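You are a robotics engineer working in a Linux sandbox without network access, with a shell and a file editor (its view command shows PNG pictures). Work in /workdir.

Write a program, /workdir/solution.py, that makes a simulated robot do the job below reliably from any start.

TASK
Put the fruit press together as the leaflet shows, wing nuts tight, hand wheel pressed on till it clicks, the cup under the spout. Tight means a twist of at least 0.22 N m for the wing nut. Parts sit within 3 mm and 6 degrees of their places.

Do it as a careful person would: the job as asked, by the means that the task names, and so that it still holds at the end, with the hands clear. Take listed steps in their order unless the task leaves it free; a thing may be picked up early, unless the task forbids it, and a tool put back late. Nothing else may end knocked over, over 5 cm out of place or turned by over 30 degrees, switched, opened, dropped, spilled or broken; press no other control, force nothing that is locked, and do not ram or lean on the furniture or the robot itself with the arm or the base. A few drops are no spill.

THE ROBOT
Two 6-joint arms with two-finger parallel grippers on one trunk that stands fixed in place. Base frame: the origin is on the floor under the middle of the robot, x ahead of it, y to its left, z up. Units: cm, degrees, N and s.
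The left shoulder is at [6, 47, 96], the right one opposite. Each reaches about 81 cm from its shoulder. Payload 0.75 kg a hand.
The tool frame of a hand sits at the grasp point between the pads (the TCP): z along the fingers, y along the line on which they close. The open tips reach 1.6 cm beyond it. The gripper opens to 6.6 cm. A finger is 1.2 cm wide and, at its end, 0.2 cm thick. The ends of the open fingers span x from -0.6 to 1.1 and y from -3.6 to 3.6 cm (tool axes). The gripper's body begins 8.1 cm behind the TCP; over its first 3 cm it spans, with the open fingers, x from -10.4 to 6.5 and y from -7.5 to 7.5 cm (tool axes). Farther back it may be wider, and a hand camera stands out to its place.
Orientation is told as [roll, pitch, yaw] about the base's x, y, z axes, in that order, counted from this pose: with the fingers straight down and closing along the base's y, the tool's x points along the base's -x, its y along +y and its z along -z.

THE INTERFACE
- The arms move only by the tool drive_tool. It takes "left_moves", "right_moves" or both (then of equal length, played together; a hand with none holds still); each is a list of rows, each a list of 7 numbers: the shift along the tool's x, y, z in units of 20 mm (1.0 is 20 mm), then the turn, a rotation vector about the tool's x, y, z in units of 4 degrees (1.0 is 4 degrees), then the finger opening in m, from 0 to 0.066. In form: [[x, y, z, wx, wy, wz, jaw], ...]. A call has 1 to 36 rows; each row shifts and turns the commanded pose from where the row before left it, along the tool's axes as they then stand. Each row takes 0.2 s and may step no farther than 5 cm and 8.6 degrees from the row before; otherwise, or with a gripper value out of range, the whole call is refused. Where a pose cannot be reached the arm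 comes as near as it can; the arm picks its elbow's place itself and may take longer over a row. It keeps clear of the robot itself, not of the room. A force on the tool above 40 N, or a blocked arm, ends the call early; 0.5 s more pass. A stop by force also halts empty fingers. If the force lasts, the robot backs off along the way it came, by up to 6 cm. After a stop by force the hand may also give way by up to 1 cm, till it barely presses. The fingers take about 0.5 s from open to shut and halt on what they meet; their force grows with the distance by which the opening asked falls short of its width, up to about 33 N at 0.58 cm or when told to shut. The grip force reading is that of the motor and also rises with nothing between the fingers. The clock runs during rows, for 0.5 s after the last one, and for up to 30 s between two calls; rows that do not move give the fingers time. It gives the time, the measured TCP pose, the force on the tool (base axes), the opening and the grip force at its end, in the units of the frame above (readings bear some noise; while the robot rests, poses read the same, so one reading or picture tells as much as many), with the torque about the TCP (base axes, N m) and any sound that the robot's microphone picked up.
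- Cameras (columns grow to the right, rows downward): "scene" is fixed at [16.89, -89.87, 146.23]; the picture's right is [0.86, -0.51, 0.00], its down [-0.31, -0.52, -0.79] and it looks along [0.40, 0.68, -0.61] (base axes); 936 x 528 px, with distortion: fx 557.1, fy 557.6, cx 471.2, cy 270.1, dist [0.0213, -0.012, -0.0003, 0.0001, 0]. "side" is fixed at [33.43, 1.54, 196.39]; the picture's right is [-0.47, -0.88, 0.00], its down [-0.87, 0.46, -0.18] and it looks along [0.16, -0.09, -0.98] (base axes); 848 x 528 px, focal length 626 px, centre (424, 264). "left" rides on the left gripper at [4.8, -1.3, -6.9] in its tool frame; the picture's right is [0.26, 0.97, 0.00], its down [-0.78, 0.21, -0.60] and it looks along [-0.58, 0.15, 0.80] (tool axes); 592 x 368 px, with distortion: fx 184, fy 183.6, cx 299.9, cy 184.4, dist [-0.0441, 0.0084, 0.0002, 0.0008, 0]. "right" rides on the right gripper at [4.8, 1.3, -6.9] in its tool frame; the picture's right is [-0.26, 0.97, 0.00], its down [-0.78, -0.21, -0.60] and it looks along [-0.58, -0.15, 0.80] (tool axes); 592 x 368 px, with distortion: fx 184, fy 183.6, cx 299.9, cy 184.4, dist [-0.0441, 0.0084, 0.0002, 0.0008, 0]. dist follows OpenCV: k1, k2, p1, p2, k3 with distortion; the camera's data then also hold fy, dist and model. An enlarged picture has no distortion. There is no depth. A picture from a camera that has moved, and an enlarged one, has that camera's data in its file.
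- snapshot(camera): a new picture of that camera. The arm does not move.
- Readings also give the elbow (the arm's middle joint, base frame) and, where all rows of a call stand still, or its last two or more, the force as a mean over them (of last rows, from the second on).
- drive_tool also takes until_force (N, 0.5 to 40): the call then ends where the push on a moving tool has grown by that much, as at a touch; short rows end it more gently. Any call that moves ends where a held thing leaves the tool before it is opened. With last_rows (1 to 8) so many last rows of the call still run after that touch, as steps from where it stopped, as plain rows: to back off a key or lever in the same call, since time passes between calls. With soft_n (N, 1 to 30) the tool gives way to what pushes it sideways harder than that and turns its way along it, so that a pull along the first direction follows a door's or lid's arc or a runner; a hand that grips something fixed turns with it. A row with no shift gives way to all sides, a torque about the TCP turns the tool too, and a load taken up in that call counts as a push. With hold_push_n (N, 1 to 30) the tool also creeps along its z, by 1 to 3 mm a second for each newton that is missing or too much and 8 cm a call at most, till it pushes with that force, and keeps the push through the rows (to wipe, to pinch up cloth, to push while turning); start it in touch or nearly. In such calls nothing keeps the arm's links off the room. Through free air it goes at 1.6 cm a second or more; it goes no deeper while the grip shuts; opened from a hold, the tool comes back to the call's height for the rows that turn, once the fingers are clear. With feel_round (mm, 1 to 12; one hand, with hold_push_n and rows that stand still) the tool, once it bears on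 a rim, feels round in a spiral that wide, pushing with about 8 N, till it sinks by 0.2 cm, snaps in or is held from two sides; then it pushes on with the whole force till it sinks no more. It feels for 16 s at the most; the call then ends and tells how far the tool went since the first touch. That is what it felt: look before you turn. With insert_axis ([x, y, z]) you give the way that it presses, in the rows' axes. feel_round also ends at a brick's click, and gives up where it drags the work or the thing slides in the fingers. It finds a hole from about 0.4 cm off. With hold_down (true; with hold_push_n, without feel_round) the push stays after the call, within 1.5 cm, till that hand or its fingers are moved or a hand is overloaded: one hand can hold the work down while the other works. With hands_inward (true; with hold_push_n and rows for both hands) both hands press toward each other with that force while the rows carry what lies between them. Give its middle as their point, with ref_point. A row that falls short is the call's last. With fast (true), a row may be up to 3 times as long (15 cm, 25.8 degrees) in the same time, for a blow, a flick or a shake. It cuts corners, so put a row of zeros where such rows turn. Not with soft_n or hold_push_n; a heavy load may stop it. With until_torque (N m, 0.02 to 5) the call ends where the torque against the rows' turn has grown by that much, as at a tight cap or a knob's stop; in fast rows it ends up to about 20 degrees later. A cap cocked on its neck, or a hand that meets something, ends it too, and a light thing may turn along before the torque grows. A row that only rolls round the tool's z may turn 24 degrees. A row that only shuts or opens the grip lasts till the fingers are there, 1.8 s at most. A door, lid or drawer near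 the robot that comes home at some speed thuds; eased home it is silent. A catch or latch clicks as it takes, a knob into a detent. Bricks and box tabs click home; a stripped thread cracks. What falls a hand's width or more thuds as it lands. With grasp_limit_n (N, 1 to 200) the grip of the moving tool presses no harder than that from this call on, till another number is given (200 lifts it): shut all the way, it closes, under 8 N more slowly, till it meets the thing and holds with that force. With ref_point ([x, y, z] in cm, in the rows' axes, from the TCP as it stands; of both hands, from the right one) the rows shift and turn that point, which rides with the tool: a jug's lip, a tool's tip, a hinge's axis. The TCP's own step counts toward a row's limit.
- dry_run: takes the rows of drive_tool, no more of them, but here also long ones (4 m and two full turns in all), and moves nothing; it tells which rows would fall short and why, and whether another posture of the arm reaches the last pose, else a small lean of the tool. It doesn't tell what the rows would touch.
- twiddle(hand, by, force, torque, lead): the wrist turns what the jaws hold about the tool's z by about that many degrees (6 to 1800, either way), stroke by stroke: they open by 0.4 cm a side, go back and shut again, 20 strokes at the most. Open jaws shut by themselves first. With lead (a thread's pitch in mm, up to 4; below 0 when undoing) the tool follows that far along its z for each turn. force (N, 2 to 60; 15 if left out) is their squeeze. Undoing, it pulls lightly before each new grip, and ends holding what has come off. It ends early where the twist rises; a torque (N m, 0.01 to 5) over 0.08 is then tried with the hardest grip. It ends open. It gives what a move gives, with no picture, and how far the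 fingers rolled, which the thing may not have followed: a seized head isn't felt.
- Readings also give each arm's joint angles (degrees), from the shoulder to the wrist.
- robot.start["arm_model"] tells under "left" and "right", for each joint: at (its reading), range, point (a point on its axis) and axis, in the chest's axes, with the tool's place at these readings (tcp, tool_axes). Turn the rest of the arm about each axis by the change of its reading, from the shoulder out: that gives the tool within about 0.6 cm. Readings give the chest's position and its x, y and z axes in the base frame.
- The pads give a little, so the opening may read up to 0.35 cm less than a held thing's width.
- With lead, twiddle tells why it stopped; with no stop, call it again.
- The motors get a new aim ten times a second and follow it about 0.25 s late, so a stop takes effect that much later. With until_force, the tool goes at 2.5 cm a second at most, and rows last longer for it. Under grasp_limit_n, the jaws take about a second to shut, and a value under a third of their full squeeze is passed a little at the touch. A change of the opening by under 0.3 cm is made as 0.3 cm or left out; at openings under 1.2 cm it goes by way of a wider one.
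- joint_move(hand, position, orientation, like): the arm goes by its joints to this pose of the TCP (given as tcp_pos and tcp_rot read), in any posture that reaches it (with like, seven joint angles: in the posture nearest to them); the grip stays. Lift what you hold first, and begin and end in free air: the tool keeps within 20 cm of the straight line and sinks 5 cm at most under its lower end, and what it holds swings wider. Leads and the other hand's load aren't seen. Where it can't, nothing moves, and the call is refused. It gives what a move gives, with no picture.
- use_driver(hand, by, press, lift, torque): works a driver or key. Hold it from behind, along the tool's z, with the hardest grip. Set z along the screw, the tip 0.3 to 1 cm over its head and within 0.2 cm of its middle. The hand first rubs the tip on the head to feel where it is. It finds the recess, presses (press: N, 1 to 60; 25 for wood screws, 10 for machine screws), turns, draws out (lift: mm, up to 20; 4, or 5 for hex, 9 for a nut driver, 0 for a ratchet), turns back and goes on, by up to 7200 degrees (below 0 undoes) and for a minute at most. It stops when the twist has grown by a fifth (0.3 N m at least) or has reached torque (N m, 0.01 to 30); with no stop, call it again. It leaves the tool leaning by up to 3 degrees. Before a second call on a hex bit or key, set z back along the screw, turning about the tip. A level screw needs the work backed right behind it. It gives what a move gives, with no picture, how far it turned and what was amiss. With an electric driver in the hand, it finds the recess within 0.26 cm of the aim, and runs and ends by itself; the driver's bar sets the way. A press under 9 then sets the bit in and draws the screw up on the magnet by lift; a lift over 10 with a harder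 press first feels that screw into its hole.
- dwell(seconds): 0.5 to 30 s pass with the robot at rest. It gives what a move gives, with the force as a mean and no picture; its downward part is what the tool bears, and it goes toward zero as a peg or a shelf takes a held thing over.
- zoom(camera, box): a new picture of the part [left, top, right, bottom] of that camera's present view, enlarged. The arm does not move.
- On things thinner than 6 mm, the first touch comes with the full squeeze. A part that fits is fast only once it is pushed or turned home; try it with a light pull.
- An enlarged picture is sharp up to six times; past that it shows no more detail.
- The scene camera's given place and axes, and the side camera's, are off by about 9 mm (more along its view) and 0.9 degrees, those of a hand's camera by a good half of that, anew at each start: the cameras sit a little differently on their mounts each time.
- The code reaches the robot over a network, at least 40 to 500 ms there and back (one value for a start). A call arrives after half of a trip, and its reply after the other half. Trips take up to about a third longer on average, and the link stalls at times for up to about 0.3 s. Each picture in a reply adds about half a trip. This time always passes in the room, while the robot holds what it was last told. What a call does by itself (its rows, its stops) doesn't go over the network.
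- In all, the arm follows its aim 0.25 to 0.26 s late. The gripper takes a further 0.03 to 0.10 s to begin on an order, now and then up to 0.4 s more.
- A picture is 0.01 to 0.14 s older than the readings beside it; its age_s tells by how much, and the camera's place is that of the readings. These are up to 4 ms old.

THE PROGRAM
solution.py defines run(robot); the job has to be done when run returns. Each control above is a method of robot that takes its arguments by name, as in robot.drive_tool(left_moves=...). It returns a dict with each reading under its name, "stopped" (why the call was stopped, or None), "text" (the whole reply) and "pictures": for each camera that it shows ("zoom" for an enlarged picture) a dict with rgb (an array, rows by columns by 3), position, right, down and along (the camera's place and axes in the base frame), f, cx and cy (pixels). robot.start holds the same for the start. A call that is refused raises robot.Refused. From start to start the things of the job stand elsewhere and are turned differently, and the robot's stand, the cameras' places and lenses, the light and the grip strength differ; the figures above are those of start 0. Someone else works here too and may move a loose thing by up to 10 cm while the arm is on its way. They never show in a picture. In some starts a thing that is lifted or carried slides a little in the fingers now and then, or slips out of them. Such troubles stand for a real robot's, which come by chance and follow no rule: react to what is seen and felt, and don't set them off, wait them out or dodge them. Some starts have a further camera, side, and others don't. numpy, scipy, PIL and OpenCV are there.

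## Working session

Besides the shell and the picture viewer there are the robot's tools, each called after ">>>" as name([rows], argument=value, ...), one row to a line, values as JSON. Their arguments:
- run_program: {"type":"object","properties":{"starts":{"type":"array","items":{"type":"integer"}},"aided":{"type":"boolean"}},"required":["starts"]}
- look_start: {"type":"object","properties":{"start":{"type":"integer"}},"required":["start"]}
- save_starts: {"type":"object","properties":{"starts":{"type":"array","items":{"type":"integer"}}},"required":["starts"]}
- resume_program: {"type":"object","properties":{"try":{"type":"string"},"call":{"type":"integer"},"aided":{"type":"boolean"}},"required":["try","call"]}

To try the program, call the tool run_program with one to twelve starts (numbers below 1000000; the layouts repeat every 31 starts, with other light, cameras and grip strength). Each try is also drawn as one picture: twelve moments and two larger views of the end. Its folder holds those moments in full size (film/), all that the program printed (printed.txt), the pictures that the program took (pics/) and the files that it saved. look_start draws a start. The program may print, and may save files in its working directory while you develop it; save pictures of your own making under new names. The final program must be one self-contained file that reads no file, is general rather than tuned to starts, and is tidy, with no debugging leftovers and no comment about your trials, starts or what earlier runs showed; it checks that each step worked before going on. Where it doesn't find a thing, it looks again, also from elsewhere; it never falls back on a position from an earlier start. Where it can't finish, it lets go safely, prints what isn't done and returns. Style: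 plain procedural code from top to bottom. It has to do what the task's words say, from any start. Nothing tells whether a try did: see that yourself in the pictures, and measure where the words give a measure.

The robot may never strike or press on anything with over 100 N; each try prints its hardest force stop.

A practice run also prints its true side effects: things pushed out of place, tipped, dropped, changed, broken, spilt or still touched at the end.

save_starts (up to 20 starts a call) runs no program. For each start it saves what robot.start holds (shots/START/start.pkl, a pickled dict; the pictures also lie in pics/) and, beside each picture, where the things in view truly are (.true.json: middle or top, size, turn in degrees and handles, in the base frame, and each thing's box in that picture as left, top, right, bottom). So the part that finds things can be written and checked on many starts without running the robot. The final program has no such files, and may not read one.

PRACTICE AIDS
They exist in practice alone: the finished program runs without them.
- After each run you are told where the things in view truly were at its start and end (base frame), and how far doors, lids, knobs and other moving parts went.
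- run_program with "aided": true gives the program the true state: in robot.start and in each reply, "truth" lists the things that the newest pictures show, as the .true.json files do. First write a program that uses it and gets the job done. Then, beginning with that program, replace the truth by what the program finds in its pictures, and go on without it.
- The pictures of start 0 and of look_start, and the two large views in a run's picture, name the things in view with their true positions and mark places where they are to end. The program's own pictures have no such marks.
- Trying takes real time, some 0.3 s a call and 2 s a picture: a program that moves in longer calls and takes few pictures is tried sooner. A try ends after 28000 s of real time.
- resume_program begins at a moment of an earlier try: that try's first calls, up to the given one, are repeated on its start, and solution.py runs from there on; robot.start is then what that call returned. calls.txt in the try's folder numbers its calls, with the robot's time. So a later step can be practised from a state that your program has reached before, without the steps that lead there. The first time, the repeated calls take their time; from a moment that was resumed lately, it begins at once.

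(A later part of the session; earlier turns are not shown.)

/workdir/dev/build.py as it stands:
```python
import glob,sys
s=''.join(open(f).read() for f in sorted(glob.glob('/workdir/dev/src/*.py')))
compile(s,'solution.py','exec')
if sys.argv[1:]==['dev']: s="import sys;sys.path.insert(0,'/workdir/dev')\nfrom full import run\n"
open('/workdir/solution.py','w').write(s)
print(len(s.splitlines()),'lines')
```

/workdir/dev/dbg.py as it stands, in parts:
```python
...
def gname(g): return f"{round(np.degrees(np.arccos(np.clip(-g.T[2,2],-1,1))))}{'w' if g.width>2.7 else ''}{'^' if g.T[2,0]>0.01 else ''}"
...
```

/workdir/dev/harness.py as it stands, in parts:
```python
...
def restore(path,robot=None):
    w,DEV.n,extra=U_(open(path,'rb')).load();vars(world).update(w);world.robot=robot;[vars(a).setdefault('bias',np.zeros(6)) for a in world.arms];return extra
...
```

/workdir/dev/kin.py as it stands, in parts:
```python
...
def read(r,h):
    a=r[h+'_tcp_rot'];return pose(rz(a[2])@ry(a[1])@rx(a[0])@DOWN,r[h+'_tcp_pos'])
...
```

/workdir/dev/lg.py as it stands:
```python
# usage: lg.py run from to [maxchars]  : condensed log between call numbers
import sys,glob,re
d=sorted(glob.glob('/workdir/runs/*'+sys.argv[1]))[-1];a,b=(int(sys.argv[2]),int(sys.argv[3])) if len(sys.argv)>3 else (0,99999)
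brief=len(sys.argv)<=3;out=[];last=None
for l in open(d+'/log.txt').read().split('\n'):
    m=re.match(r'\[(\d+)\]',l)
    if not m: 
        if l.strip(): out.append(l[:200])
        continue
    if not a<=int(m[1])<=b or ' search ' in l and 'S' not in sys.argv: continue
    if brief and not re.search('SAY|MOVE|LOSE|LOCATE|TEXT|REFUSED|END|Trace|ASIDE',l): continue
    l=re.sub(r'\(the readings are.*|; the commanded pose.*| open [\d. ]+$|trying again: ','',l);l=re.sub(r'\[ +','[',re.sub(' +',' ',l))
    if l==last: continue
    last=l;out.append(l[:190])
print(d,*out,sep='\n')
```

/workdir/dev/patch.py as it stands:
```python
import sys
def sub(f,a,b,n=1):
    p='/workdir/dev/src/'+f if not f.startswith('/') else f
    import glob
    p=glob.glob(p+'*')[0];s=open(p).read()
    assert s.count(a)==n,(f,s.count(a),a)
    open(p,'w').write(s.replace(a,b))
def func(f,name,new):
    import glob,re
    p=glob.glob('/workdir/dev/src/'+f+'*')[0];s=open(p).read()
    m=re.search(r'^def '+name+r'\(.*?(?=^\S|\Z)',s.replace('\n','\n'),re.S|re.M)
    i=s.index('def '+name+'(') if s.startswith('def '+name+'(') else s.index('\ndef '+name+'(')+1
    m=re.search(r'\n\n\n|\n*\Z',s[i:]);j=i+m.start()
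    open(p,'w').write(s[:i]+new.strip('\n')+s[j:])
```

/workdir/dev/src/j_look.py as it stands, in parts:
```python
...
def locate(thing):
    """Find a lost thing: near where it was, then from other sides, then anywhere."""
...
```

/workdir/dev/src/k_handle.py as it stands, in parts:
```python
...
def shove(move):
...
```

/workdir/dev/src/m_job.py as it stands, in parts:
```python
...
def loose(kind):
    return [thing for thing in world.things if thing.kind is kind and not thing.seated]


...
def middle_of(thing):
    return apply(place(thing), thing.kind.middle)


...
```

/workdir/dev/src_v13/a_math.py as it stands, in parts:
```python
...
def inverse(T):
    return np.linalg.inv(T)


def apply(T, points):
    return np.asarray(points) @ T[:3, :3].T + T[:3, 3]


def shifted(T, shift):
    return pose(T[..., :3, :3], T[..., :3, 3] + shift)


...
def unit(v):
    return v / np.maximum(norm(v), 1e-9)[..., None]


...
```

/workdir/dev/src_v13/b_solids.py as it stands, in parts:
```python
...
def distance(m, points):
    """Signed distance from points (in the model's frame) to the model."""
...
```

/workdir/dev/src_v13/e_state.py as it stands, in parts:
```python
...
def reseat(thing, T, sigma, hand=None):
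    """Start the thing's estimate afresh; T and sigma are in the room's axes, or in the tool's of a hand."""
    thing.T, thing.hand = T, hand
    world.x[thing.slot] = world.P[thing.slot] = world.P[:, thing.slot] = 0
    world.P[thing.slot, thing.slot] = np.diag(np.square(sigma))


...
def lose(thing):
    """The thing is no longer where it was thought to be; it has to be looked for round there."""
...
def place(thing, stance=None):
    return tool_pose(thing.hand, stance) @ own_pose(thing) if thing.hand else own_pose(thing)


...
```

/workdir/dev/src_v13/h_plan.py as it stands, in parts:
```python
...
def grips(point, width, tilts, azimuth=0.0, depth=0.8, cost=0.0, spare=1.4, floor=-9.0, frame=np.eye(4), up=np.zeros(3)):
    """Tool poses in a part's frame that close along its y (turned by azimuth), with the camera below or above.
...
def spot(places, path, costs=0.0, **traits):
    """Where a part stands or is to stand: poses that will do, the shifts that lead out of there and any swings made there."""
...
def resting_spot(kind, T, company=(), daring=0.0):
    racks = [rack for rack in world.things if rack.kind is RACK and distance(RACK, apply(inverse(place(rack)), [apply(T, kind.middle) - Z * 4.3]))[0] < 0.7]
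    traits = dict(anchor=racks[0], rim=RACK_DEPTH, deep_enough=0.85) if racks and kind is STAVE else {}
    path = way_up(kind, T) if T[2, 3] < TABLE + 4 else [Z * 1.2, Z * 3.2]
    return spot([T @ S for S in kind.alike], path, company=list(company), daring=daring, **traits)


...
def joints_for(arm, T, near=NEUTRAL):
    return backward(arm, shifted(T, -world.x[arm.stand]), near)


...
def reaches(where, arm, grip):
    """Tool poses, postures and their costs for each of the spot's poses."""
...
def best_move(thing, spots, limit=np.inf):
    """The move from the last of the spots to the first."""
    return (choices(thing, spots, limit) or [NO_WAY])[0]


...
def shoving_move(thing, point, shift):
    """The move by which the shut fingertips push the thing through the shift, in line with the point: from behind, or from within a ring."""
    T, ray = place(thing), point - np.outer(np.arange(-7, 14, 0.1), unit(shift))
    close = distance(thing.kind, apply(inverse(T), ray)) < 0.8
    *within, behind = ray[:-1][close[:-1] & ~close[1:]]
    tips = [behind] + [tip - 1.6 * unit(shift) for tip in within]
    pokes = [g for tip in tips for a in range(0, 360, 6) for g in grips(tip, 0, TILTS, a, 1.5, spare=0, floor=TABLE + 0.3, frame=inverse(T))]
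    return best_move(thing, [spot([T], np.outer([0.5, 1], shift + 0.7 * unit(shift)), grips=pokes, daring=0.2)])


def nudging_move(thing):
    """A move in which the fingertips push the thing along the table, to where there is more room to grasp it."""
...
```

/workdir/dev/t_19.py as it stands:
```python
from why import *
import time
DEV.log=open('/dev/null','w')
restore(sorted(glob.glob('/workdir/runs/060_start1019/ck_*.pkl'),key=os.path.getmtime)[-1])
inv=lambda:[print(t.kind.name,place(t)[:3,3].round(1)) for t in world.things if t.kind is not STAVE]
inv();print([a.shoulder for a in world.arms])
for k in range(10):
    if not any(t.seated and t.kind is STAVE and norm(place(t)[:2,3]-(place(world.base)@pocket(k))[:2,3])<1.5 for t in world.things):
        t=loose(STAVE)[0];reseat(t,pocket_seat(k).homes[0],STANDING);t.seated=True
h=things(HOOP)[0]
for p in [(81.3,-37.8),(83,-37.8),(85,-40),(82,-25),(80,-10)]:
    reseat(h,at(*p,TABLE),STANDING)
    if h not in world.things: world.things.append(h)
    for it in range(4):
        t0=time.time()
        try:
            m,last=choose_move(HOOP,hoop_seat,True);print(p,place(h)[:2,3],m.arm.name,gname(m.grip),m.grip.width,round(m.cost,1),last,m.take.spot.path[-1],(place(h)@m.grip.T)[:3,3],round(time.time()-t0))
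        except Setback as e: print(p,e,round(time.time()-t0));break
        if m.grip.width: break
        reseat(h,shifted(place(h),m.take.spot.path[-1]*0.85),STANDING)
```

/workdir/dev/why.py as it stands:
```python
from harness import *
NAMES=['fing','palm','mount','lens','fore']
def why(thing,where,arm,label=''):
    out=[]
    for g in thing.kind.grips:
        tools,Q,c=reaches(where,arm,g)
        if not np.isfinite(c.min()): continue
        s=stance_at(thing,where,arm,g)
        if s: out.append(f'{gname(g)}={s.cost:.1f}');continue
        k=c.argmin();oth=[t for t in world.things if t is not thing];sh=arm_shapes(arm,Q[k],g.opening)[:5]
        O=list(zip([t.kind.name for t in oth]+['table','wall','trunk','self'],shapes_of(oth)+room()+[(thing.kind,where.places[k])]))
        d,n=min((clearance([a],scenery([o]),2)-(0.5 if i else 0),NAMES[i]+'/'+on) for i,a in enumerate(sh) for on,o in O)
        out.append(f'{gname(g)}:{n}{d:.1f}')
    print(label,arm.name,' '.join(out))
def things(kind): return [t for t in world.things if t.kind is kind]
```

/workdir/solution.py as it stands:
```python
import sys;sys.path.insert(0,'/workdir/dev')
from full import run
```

```bash
cd /workdir/dev; cat > t_19c.py <<'EOF'
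exec(open('t_19.py').read().split('for p in')[0])
reseat(h,at(81.3,-37.8,TABLE),STANDING)
T=place(h);thing=h;arm=world.arms[0]
print(world.x[arm.error],world.x[arm.stand])
w=resting_spot(HOOP,T)
for g in HOOP.grips[:4]+HOOP.grips[-4:]:
    tools,Q,c=reaches(w,arm,g)
    k=np.argmax(Q[:,2]);print(gname(g),Q[k],tools[k][:3,3],tools[k][:3,2],c.min(),joints_for(arm,shifted(tools[k],Z*3.2),Q[k]))
point = apply(T, thing.kind.middle) * [1, 1, 0] + Z * (TABLE + 0.5)
shift=np.array([-4.41,-0.88,0])
ray=point - np.outer(np.arange(-7, 14, 0.1), unit(shift))
close = distance(thing.kind, apply(inverse(T), ray)) < 0.8
print(ray[:-1][close[:-1] & ~close[1:]])
EOF
python t_19c.py | tail -14
```

```text
sleeve [40.5  1.3 74. ]
sleeve [ 55.8 -58.1  74. ]
[array([  6.  , -47.  ,  96.01]), array([ 6.  , 47.  , 96.01])]
[-0.37  0.36 -0.77  2.14 -2.73 -1.34] [-0.55 -0.27 -0.03]
56^ [   7.7    72.2    43.44  -59.23   18.98 -110.87] [ 78.53 -43.02  75.34] [ 0.81 -0.17 -0.56] inf [   7.7    67.66   46.29  -55.2    19.9  -115.15]
56 [  7.55  72.66  41.17 -54.78  19.85  64.34] [ 78.97 -43.11  75.95] [ 0.81 -0.17 -0.56] inf [  7.55  68.16  43.97 -51.11  20.88  60.43]
48^ [   7.09   75.53   31.62  -29.34   29.73 -140.94] [ 78.69 -43.05  75.5 ] [ 0.73 -0.15 -0.67] inf [   7.09   70.99   34.58  -28.06   31.11 -142.43]
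48 [  6.92  77.57  26.33 -26.63  32.53  35.84] [ 79.21 -43.16  76.05] [ 0.73 -0.15 -0.67] inf [  6.92  72.82  29.77 -25.74  33.71  34.78]
48 [  7.94  77.76  25.95  23.14  31.53 -30.92] [ 78.14 -32.99  76.05] [ 0.68  0.3  -0.67] inf [  7.94  72.97  29.46  22.36  32.71 -29.99]
48^ [  7.8   75.63  31.42  25.71  28.55 146.07] [ 77.66 -33.2   75.5 ] [ 0.68  0.3  -0.67] inf [  7.8   71.08  34.41  24.53  29.96 147.43]
56 [  7.41  72.65  41.2   51.21  17.68 -59.31] [ 77.92 -33.09  75.95] [ 0.76  0.34 -0.56] inf [  7.41  68.15  43.99  47.29  18.8  -55.18]
56^ [  7.28  72.16  43.52  56.16  16.69 115.45] [ 77.51 -33.27  75.34] [ 0.76  0.34 -0.56] inf [  7.28  67.62  46.36  51.73  17.69 120.09]
[[ 77.38 -38.58  74.5 ]
 [ 88.46 -36.37  74.5 ]]
```

```bash
cd /workdir/dev; cat > p34.py <<'EOF'
from patch import *
sub('h_', "tips = [behind] + [tip - 1.6 * unit(shift) for tip in within]", "tips = [behind] + [tip - beyond * unit(shift) + Z * up for tip in within for beyond in (0.4, 0.9, 1.4) for up in (0.2, 0.5)]")
EOF
python p34.py; sed -i 's/for p in \[.*\]:/for p in [(81.3,-37.8),(82.3,-37.8),(79.5,-37.8),(78,-25)]:/' t_19.py; time python t_19.py | tail -12
```

```text
cup [ 32.8 -13.1  74. ]
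nut [34.5 16.  74.8]
nut [ 66.6 -22.5  74.9]
sleeve [40.5  1.3 74. ]
sleeve [ 55.8 -58.1  74. ]
[array([  6.  , -47.  ,  96.01]), array([ 6.  , 47.  , 96.01])]
(81.3, -37.8) [ 81.3 -37.8] right 50 0 0.6 False [-5.1  -1.01  0.  ] [ 76.88 -38.69  76.26] 74
(81.3, -37.8) [ 76.96 -38.66] right 40 1.84 6.6 True [0.  0.  3.2] [ 76.27 -32.98  76.12] 3
(82.3, -37.8) no arm can bring the hoop to its place 90
(79.5, -37.8) [ 79.5 -37.8] right 56 1.84 22.2 False [0.  0.  3.2] [ 80.67 -32.12  75.95] 35
(78, -25) [ 78. -25.] right 50 0 5.0 False [-2.89 -4.32  0.  ] [ 75.14 -28.27  76.26] 30
(78, -25) [ 75.54 -28.68] right 40 1.84 7.3 True [0.  0.  3.2] [ 74.85 -23.    76.12] 3
real	3m55.168s
user	3m51.064s
sys	0m0.473s
```

```bash
cd /workdir/dev; cat > cfg.py <<'EOF'
CK='/workdir/runs/060_start1019/ck_114.pkl'
SKIP=('the staves',)
STOP=3
EOF
python build.py dev; head -3 /workdir/runs/060_start1019/calls.txt; sed -n 112,116p /workdir/runs/060_start1019/calls.txt | cut -c1-150
```

```text
2 lines
1 1.2 s joint_move
2 2.4 s joint_move
3 3.7 s joint_move
112 196.3 s drive_tool
113 196.4 s zoom
114 196.6 s zoom
115 226.7 s snapshot
116 226.9 s snapshot
```

>>> resume_program(try="060_start1019", call=114, aided=true)

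```text
start 1019: the program ran to its end; ended at 197 s after 0 calls; force stops 0; side effects: none; picture: runs/061_start1019/film.png
truly, at the start (base frame, cm): oak stave middle [48.9, 32.7, 79.3], turned -78.0 degrees; oak stave middle [50.0, 27.6, 79.3], turned -78.0 degrees; oak stave middle [51.1, 22.5, 79.3], turned -78.0 degrees; oak stave middle [52.2, 17.4, 79.3], turned -78.0 degrees; oak stave middle [53.4, 12.4, 79.3], turned -78.0 degrees; oak stave middle [51.0, -29.6, 79.3], turned -90.0 degrees; oak stave middle [51.0, -34.8, 79.3], turned -90.0 degrees; oak stave middle [51.0, -40.0, 79.3], turned -90.0 degrees; oak stave middle [51.0, -45.2, 79.3], turned -90.0 degrees; oak stave middle [51.0, -50.4, 79.3], turned -90.0 degrees; post sleeve middle [40.1, 1.2, 77.0], turned -147.0 degrees; post sleeve middle [54.9, -58.2, 77.0], turned 118.0 degrees; strainer disc middle [37.6, 35.9, 75.5], turned -117.0 degrees; basket hoop middle [74.3, -39.1, 74.7], turned 103.0 degrees; press yoke middle [64.3, 7.3, 79.3], turned -86.0 degrees; enamel juice cup middle [32.2, -13.1, 75.9], turned 125.0 degrees
truly, at the end (base frame, cm): oak stave middle [48.9, 32.7, 79.3], turned -78.0 degrees; oak stave middle [50.0, 27.6, 79.3], turned -78.0 degrees; oak stave middle [51.1, 22.5, 79.3], turned -78.0 degrees; oak stave middle [52.2, 17.4, 79.3], turned -78.0 degrees; oak stave middle [53.4, 12.4, 79.3], turned -78.0 degrees; oak stave middle [51.0, -29.6, 79.3], turned -90.0 degrees; oak stave middle [51.0, -34.8, 79.3], turned -90.0 degrees; oak stave middle [51.0, -40.0, 79.3], turned -90.0 degrees; oak stave middle [51.0, -45.2, 79.3], turned -90.0 degrees; oak stave middle [51.0, -50.4, 79.3], turned -90.0 degrees; post sleeve middle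 [40.1, 1.2, 77.0], turned -147.0 degrees; post sleeve middle [54.9, -58.2, 77.0], turned 118.0 degrees; strainer disc middle [55.1, -10.1, 81.1], turned -178.0 degrees; basket hoop middle [74.3, -39.1, 74.7], turned 103.0 degrees; press yoke middle [64.3, 7.3, 79.3], turned -86.0 degrees; enamel juice cup middle [32.2, -13.1, 75.9], turned 125.0 degrees
```

```bash
cd /workdir/dev; cat /workdir/runs/061_start1019/log.txt | head; cat /workdir/runs/061_start1019/printed.txt; python - <<'EOF'
from why import *
e=restore('/workdir/runs/060_start1019/ck_114.pkl');print(e)
EOF
```

```text
[114] END real 132 cpu 1
[None, <harness.Record object at 0x7f3711d36510>, (9, 1, 0, 8, 2, 7, 3, 6, 4, 5)]
```

```bash
cd /workdir/dev; cat > cfg.py <<'EOF'
CK='/workdir/runs/060_start1019/ck_114.pkl'
SKIP=('the staves',)
STOP=3
def hook(): DEV.done=DEV.done[:2]
EOF
```

```text
(no output)
```

>>> resume_program(try="060_start1019", call=114, aided=true)

```text
start 1019: the program ran to its end; ended at 1164 s after 592 calls; force stops 0; side effects: none; picture: runs/062_start1019/film.png
truly, at the start (base frame, cm): oak stave middle [48.9, 32.7, 79.3], turned -78.0 degrees; oak stave middle [50.0, 27.6, 79.3], turned -78.0 degrees; oak stave middle [51.1, 22.5, 79.3], turned -78.0 degrees; oak stave middle [52.2, 17.4, 79.3], turned -78.0 degrees; oak stave middle [53.4, 12.4, 79.3], turned -78.0 degrees; oak stave middle [51.0, -29.6, 79.3], turned -90.0 degrees; oak stave middle [51.0, -34.8, 79.3], turned -90.0 degrees; oak stave middle [51.0, -40.0, 79.3], turned -90.0 degrees; oak stave middle [51.0, -45.2, 79.3], turned -90.0 degrees; oak stave middle [51.0, -50.4, 79.3], turned -90.0 degrees; post sleeve middle [40.1, 1.2, 77.0], turned -147.0 degrees;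 post sleeve middle [54.9, -58.2, 77.0], turned 118.0 degrees; strainer disc middle [37.6, 35.9, 75.5], turned -117.0 degrees; basket hoop middle [74.3, -39.1, 74.7], turned 103.0 degrees; press yoke middle [64.3, 7.3, 79.3], turned -86.0 degrees; enamel juice cup middle [32.2, -13.1, 75.9], turned 125.0 degrees
truly, at the end (base frame, cm): oak stave middle [48.9, 32.7, 79.3], turned -78.0 degrees; oak stave middle [50.0, 27.6, 79.3], turned -78.0 degrees; oak stave middle [51.1, 22.5, 79.3], turned -78.0 degrees; oak stave middle [52.2, 17.4, 79.3], turned -78.0 degrees; oak stave middle [53.4, 12.4, 79.3], turned -78.0 degrees; oak stave middle [51.0, -29.6, 79.3], turned -90.0 degrees; oak stave middle [51.0, -34.8, 79.3], turned -90.0 degrees; oak stave middle [51.0, -40.0, 79.3], turned -90.0 degrees; oak stave middle [51.0, -45.2, 79.3], turned -90.0 degrees; oak stave middle [51.0, -50.4, 79.3], turned -90.0 degrees; post sleeve middle [40.1, 1.2, 77.0], turned -147.0 degrees; post sleeve middle [54.9, -58.2, 77.0], turned 118.0 degrees; strainer disc middle [55.1, -10.1, 81.1], turned -178.0 degrees; basket hoop middle [55.8, -9.4, 82.2], turned 102.0 degrees; press yoke middle [70.6, 12.7, 79.3], turned -84.0 degrees; enamel juice cup middle [32.2, -13.1, 75.9], turned 125.0 degrees
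trying again: the hoop is not where it was put
trying again: no hoop was found
trying again: no hoop was found
trying again: no hoop was found
trying again: no hoop was found
trying again: no hoop was found
trying again: no hoop was found
trying again: no hoop was found
trying again: no hoop was found
trying again: no hoop was found
trying again: no hoop was found
giving up: the hoop could not be put in its place; not done: the hoop, the left sleeve, the right sleeve, the yoke, the left wing nut, the right wing nut, the hand wheel, the cup
```

```bash
cd /workdir/dev; python lg.py 062_start1019 0 9999 | cut -c1-170 | head -70
```

```text
/workdir/runs/062_start1019
[116] MOVE hoop right 32 cost 3.7 [75.03 -38.82] direct askew [0. 0.1] gc 0.7
[128] held 1.84 [0.19 -0.02 0.06 0.23 0.19 0.25]
[133] seat look True right doubt [-0.03 0.02 0. ] err[-0.01 0.05 -0.03] tilt 1/1
[140] seat look True scene right side doubt [-0.01 0. 0. ] err[0.01 0.03 0. ] tilt 0/0
[142] peck True [-0.08 0.05 -0.49]
[146] lower True [-0.1 -0. 1.59] [0.6, 1.2, 1.6]
[154] misfit scene hoop 350 q0.05 s0.9 [-0.03 0.06 -0.06 -0.07 -1.19 -0.09]
[154] misfit right hoop 305 q0.13 s2.3 [-0.29 -0.02 -0.04 -0.43 -1.19 -0.21]
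[154] misfit left hoop 173 q0.08 s1.5 [-0.03 -0.03 -0.17 1.42 2.04 0.02]
[154] misfit side hoop 235 q0.11 s2.8 [-0.18 0.17 -0.12 -0.8 0.44 -1.21]
[154] misfit scene hoop 350 q0.06 s3.8 [-0.11 0.3 -0.19 -5.35 5.96 35.38]
[154] misfit right hoop 305 q0.17 s3.0 [-0.33 -0.61 -0.12 0.46 -8.76 -4.5 ]
[154] misfit left hoop 173 q0.23 s2.7 [-0.37 -0.46 -0.6 3.17 3.29 -4.09]
[154] misfit side hoop 235 q0.36 s4.1 [-1.14 0.08 -0.5 1.75 3.96 4.28]
[158] misfit right hoop 350 q0.30 s3.1 [-0.11 0.52 -0.43 0.85 5.04 4.6 ]
[158] misfit right hoop 350 q0.25 s4.2 [-1.12 -0.8 -0.08 19.72 0.64 3.83]
[161] misfit left base 350 q0.35 s0.9 [0.02 0.04 -0.14 -0.08 0.14 0.21]
[161] misfit left hoop 350 q0.24 s4.8 [-1.13 0.7 -1.89 -7.62 5.99 -0.85]
[161] misfit left hoop 350 q0.24 s4.9 [-1.61 0.63 -2.15 -9. -0.71 -5.4 ]
[161] LOSE hoop [55.51 -9.83 87.46]
[161] SAY the hoop is not where it was put
[173] misfit right hoop 350 q0.28 s2.1 [-0.84 0.61 0.21 -0.03 -0.44 -0.56]
[180] misfit right hoop 350 q0.30 s1.2 [0.1 0.53 -0.02 -0.08 0.02 -0.96]
[205] misfit left hoop 228 q0.15 s2.4 [1.06 -0.49 0.68 -0.48 -0.86 -0.15]
[210] misfit left hoop 350 q0.14 s0.6 [0.07 0.15 -0.12 0.35 -0.1 0.19]
[210] misfit side hoop 350 q0.13 s1.9 [-0.33 -0.79 -0. 0. -0.01 3.07]
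[231] PEER LOCATE hoop False [73.07 12.43 74. ]
[231] LOCATE hoop False [73.07 12.43 74. ]
[231] SAY no hoop was found
[236] misfit scene base 350 q0.43 s0.6 [-0.02 -0. -0. -0. 0.01 -0. ]
[236] misfit scene yoke 350 q0.02 s0.3 [-0.01 -0. -0. -0. 0. 0. ]
[236] misfit left yoke 344 q0.10 s1.0 [0. -0. 0.04 0.09 -0.05 -0.1 ]
[236] misfit side yoke 350 q0.03 s0.3 [0. -0. 0. -0. 0. -0.]
[236] misfit scene yoke 350 q0.03 s1.5 [-0.53 -0.11 -0.01 0.03 0.09 -5.33]
[236] misfit left yoke 344 q0.13 s3.3 [1.12 -0.61 0.13 0.78 -0.25 -5.99]
[236] misfit side yoke 350 q0.06 s0.7 [-0.09 0.05 0. -0.22 0.04 3.71]
[239] misfit right base 350 q0.40 s1.0 [-0.14 0.11 -0.05 -0. 0.05 0.32]
[239] misfit right yoke 350 q0.14 s3.9 [1.19 1.62 1.19 1.26 -0.19 9.48]
[239] misfit right yoke 350 q0.14 s3.3 [1.57 1.82 0.84 -0.09 -0.04 7.46]
[242] misfit left yoke 350 q0.12 s2.8 [1.74 -0.92 0.09 0.43 0.01 -3.18]
[242] misfit left yoke 350 q0.13 s2.3 [1.72 -0.91 0.11 0.25 0.04 -3.23]
[242] LOSE yoke [64.7 7.54 74.01]
[267] misfit left hoop 169 q0.28 s2.6 [1.68 -0.16 0.54 -0.31 -0.86 -5.35]
[291] PEER LOCATE hoop False [79.77 17.7 74. ]
[291] LOCATE hoop False [79.77 17.7 74. ]
[295] LOCATE yoke True [70.94 12.99 74. ]
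[295] SAY no hoop was found
[322] misfit left hoop 172 q0.27 s2.9 [1.84 -0.11 0.68 -0.43 -0.98 -6.47]
[346] PEER LOCATE hoop False [79.69 17.7 74. ]
[346] LOCATE hoop False [79.69 17.7 74. ]
[346] SAY no hoop was found
[373] misfit left hoop 196 q0.18 s3.5 [0.36 -1.89 0.81 -1.26 -0.79 2.5 ]
[397] PEER LOCATE hoop False [79.89 15.06 74. ]
[397] LOCATE hoop False [79.89 15.06 74. ]
[397] SAY no hoop was found
[424] misfit left hoop 220 q0.15 s2.9 [0.9 -0.92 0.83 -0.38 -1.12 0.67]
[448] PEER LOCATE hoop False [83.42 21.39 74. ]
[448] LOCATE hoop False [83.42 21.39 74. ]
[448] SAY no hoop was found
[475] misfit left hoop 168 q0.28 s2.6 [1.71 -0.09 0.55 -0.41 -0.81 -5.39]
[499] PEER LOCATE hoop False [79.84 17.56 74. ]
[499] LOCATE hoop False [79.84 17.56 74. ]
[499] SAY no hoop was found
[526] misfit left hoop 224 q0.26 s3.4 [1.64 -0.06 0.98 -0.67 -1.45 -5.07]
[550] PEER LOCATE hoop False [79.25 17.88 74. ]
[550] LOCATE hoop False [79.25 17.88 74. ]
[550] SAY no hoop was found
[577] misfit left hoop 216 q0.13 s2.8 [0.8 -1.05 0.67 -0.5 -0.79 0.09]
[601] PEER LOCATE hoop False [83.62 21.48 74. ]
```

```bash
cd /workdir/dev; cat > cfg.py <<'EOF'
CK='/workdir/runs/060_start1019/ck_114.pkl'
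def hook():
    h=loose(HOOP)[0]
    def push(s):
        m=shoving_move(h,middle_of(h)*[1,1,0]+Z*(TABLE+0.5),np.array(s));log('MOVE push',m.cost)
        shove(m);lose(h);locate(h);world.lost.remove(h);log('MOVE now',place(h)[:3,3])
    push([5.8,0.9,0])
    for _ in range(3):
        m=nudging_move(h);log('MOVE nudge',m.cost,m.take.spot.path[-1],gname(m.grip))
        shove(m);lose(h);locate(h);world.lost.remove(h);log('MOVE now',place(h)[:3,3],place(h)[:3,3])
        if best_move(h,[resting_spot(HOOP,place(h))]).cost<6: break
    raise Stop
EOF
```

```text
(no output)
```

>>> resume_program(try="060_start1019", call=114, aided=true)

```text
start 1019: the program ran to its end; ended at 295 s after 37 calls; force stops 0; side effects: none; picture: runs/063_start1019/film.png
truly, at the start (base frame, cm): oak stave middle [48.9, 32.7, 79.3], turned -78.0 degrees; oak stave middle [50.0, 27.6, 79.3], turned -78.0 degrees; oak stave middle [51.1, 22.5, 79.3], turned -78.0 degrees; oak stave middle [52.2, 17.4, 79.3], turned -78.0 degrees; oak stave middle [53.4, 12.4, 79.3], turned -78.0 degrees; oak stave middle [51.0, -29.6, 79.3], turned -90.0 degrees; oak stave middle [51.0, -34.8, 79.3], turned -90.0 degrees; oak stave middle [51.0, -40.0, 79.3], turned -90.0 degrees; oak stave middle [51.0, -45.2, 79.3], turned -90.0 degrees; oak stave middle [51.0, -50.4, 79.3], turned -90.0 degrees; post sleeve middle [40.1, 1.2, 77.0], turned -147.0 degrees; post sleeve middle [54.9, -58.2, 77.0], turned 118.0 degrees; strainer disc middle [37.6, 35.9, 75.5], turned -117.0 degrees; basket hoop middle [74.3, -39.1, 74.7], turned 103.0 degrees; press yoke middle [64.3, 7.3, 79.3], turned -86.0 degrees; enamel juice cup middle [32.2, -13.1, 75.9], turned 125.0 degrees
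truly, at the end (base frame, cm): oak stave middle [48.9, 32.7, 79.3], turned -78.0 degrees; oak stave middle [50.0, 27.6, 79.3], turned -78.0 degrees; oak stave middle [51.1, 22.5, 79.3], turned -78.0 degrees; oak stave middle [52.2, 17.4, 79.3], turned -78.0 degrees; oak stave middle [53.4, 12.4, 79.3], turned -78.0 degrees; oak stave middle [51.0, -29.6, 79.3], turned -90.0 degrees; oak stave middle [51.0, -34.8, 79.3], turned -90.0 degrees; oak stave middle [51.0, -40.0, 79.3], turned -90.0 degrees; oak stave middle [51.0, -45.2, 79.3], turned -90.0 degrees; oak stave middle [51.0, -50.4, 79.3], turned -90.0 degrees; post sleeve middle [40.1, 1.2, 77.0], turned -147.0 degrees; post sleeve middle [54.9, -58.2, 77.0], turned 118.0 degrees; strainer disc middle [55.1, -10.1, 81.1], turned -178.0 degrees; basket hoop middle [75.2, -39.4, 74.7], turned 105.0 degrees; press yoke middle [64.3, 7.3, 79.3], turned -86.0 degrees; enamel juice cup middle [32.2, -13.1, 75.9], turned 125.0 degrees
```

```bash
cd /workdir/dev; python lg.py 063_start1019 0 9999 | cut -c1-170 | head -40; grep shove /workdir/runs/063_start1019/readings.txt | cut -c1-170
```

```text
/workdir/runs/063_start1019
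[114] MOVE push 1.7
[132] MOVE now [81.15 -38.14 74. ]
[132] MOVE nudge 0.71 [-5.1 -1.01 0. ] 50
[151] MOVE now [75.87 -39.1 74. ] [75.87 -39.1 74. ]
[151] END real 142 cpu 53
115 201.7 set_jaws<shove<push<hook<main<guarded r [52.91, -11.74, 86.25] [-3.7, -29.8, 12.3] F [1.4, 1.9, -0.2] [0.01, -0.04, 0.11] 0.0 
116 207.1 sweep<travel<near<shove<push<hook r [64.73, -39.73, 80.48] [-2.8, -31.5, -5.3] F [2.7, 0.1, 2.3] [-0.01, 0.08, 0.0] 0.0 
117 208.1 rest<near<shove<push<hook<main r [64.74, -39.83, 80.48] [-3.0, -31.5, -5.2] F [-4.4, -1.8, 0.0] [0.01, -0.02, 0.07] 0.0 
119 211.1 glide<shove<push<hook<main<guarded r [66.3, -39.74, 76.36] [-2.7, -31.0, -5.0] F [-7.9, -1.5, 2.8] [-0.02, 0.05, -0.07] 0.0 
120 213.5 run_up<settle<shove<push<hook<main r [66.65, -39.94, 75.47] [-3.1, -30.5, -4.9] F [-7.7, -0.9, 3.6] [0.0, 0.07, -0.05] 0.0 
121 215.9 run_up<settle<shove<push<hook<main r [66.93, -40.1, 75.79] [-2.7, -30.9, -4.8] F [-8.3, 0.0, 1.6] [0.02, -0.04, -0.02] 0.0 
122 221.9 glide<shove<push<hook<main<guarded r [73.13, -39.26, 75.71] [-2.8, -31.0, -5.3] F [11.8, 2.7, -3.4] [0.01, 0.1, 0.0] 0.0 
123 227.7 glide<shove<push<hook<main<guarded r [66.99, -40.31, 75.82] [-2.9, -31.1, -5.2] F [10.4, 0.5, -3.3] [-0.02, 0.07, 0.03] 0.0 
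124 230.3 glide<run_back<shove<push<hook<main r [64.63, -40.47, 79.67] [-3.1, -31.1, -5.3] F [9.0, 1.0, -3.2] [0.08, -0.02, 0.05] 0.0 
125 231.3 rest<run_back<shove<push<hook<main r [64.69, -40.38, 79.81] [-2.9, -31.4, -5.3] F [2.3, 0.5, -1.5] [-0.03, 0.09, -0.05] 0.0 
133 264.8 set_jaws<shove<hook<main<guarded<run r [64.7, -40.53, 79.88] [-2.9, -31.4, -5.5] F [-2.7, -0.7, -0.9] [0.02, -0.06, -0.01] 0.0 
134 267.0 sweep<travel<near<shove<hook<main r [74.43, -38.58, 79.46] [-0.1, -47.0, 13.4] F [-7.9, 0.7, 2.7] [0.0, 0.1, 0.0] 0.0 
135 268.0 rest<near<shove<hook<main<guarded r [74.45, -38.67, 79.41] [-0.3, -46.9, 13.3] F [3.9, -0.2, -1.1] [0.0, 0.03, 0.09] 0.0 
137 270.8 glide<shove<hook<main<guarded<run r [75.84, -38.29, 76.07] [0.6, -46.7, 12.7] F [-10.2, -1.3, 3.3] [-0.01, -0.06, -0.01] 0.0 
138 273.2 run_up<settle<shove<hook<main<guarded r [76.37, -38.19, 75.8] [0.4, -47.2, 12.9] F [-8.2, -0.3, 4.3] [-0.04, -0.02, -0.01] 0.0 
139 275.6 run_up<settle<shove<hook<main<guarded r [76.52, -38.14, 75.58] [0.0, -47.2, 13.1] F [-10.7, -1.3, 5.3] [-0.04, -0.08, 0.02] 0.0 
140 278.0 run_up<settle<shove<hook<main<guarded r [76.41, -38.0, 75.62] [0.4, -47.4, 12.9] F [-9.6, -1.1, 8.1] [0.02, 0.1, 0.04] 0.0 
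141 280.4 run_up<settle<shove<hook<main<guarded r [76.39, -37.91, 75.46] [0.3, -46.9, 13.4] F [-10.8, -1.5, 7.3] [0.03, 0.02, 0.03] 0.0 
142 285.2 glide<shove<hook<main<guarded<run r [71.83, -38.1, 76.37] [1.4, -49.7, 13.4] F [6.4, -0.3, -2.0] [0.11, 0.02, 0.05] 0.0 
143 289.9 glide<shove<hook<main<guarded<run r [76.21, -38.07, 74.91] [0.3, -46.2, 13.1] F [-11.4, -0.5, 6.0] [-0.02, 0.1, 0.01] 0.0 
144 292.6 glide<run_back<shove<hook<main<guarded r [74.22, -38.11, 78.1] [0.7, -45.7, 13.0] F [10.0, 0.7, -4.6] [0.02, 0.08, -0.01] 0.0 
145 293.5 rest<run_back<shove<hook<main<guarded r [74.2, -38.16, 78.02] [0.6, -45.6, 13.0] F [-5.2, -0.2, 3.0] [0.02, 0.08, 0.08] 0.0 
```

```bash
cd /workdir/dev; : > cfg.py; python build.py dev; df -h /workdir | tail -1; rm -rf /workdir/runs/062_start1019/rec /workdir/runs/062_start1019/pics
```

```text
2 lines
/dev/vda        252G  8.5G   73G  11% /
```

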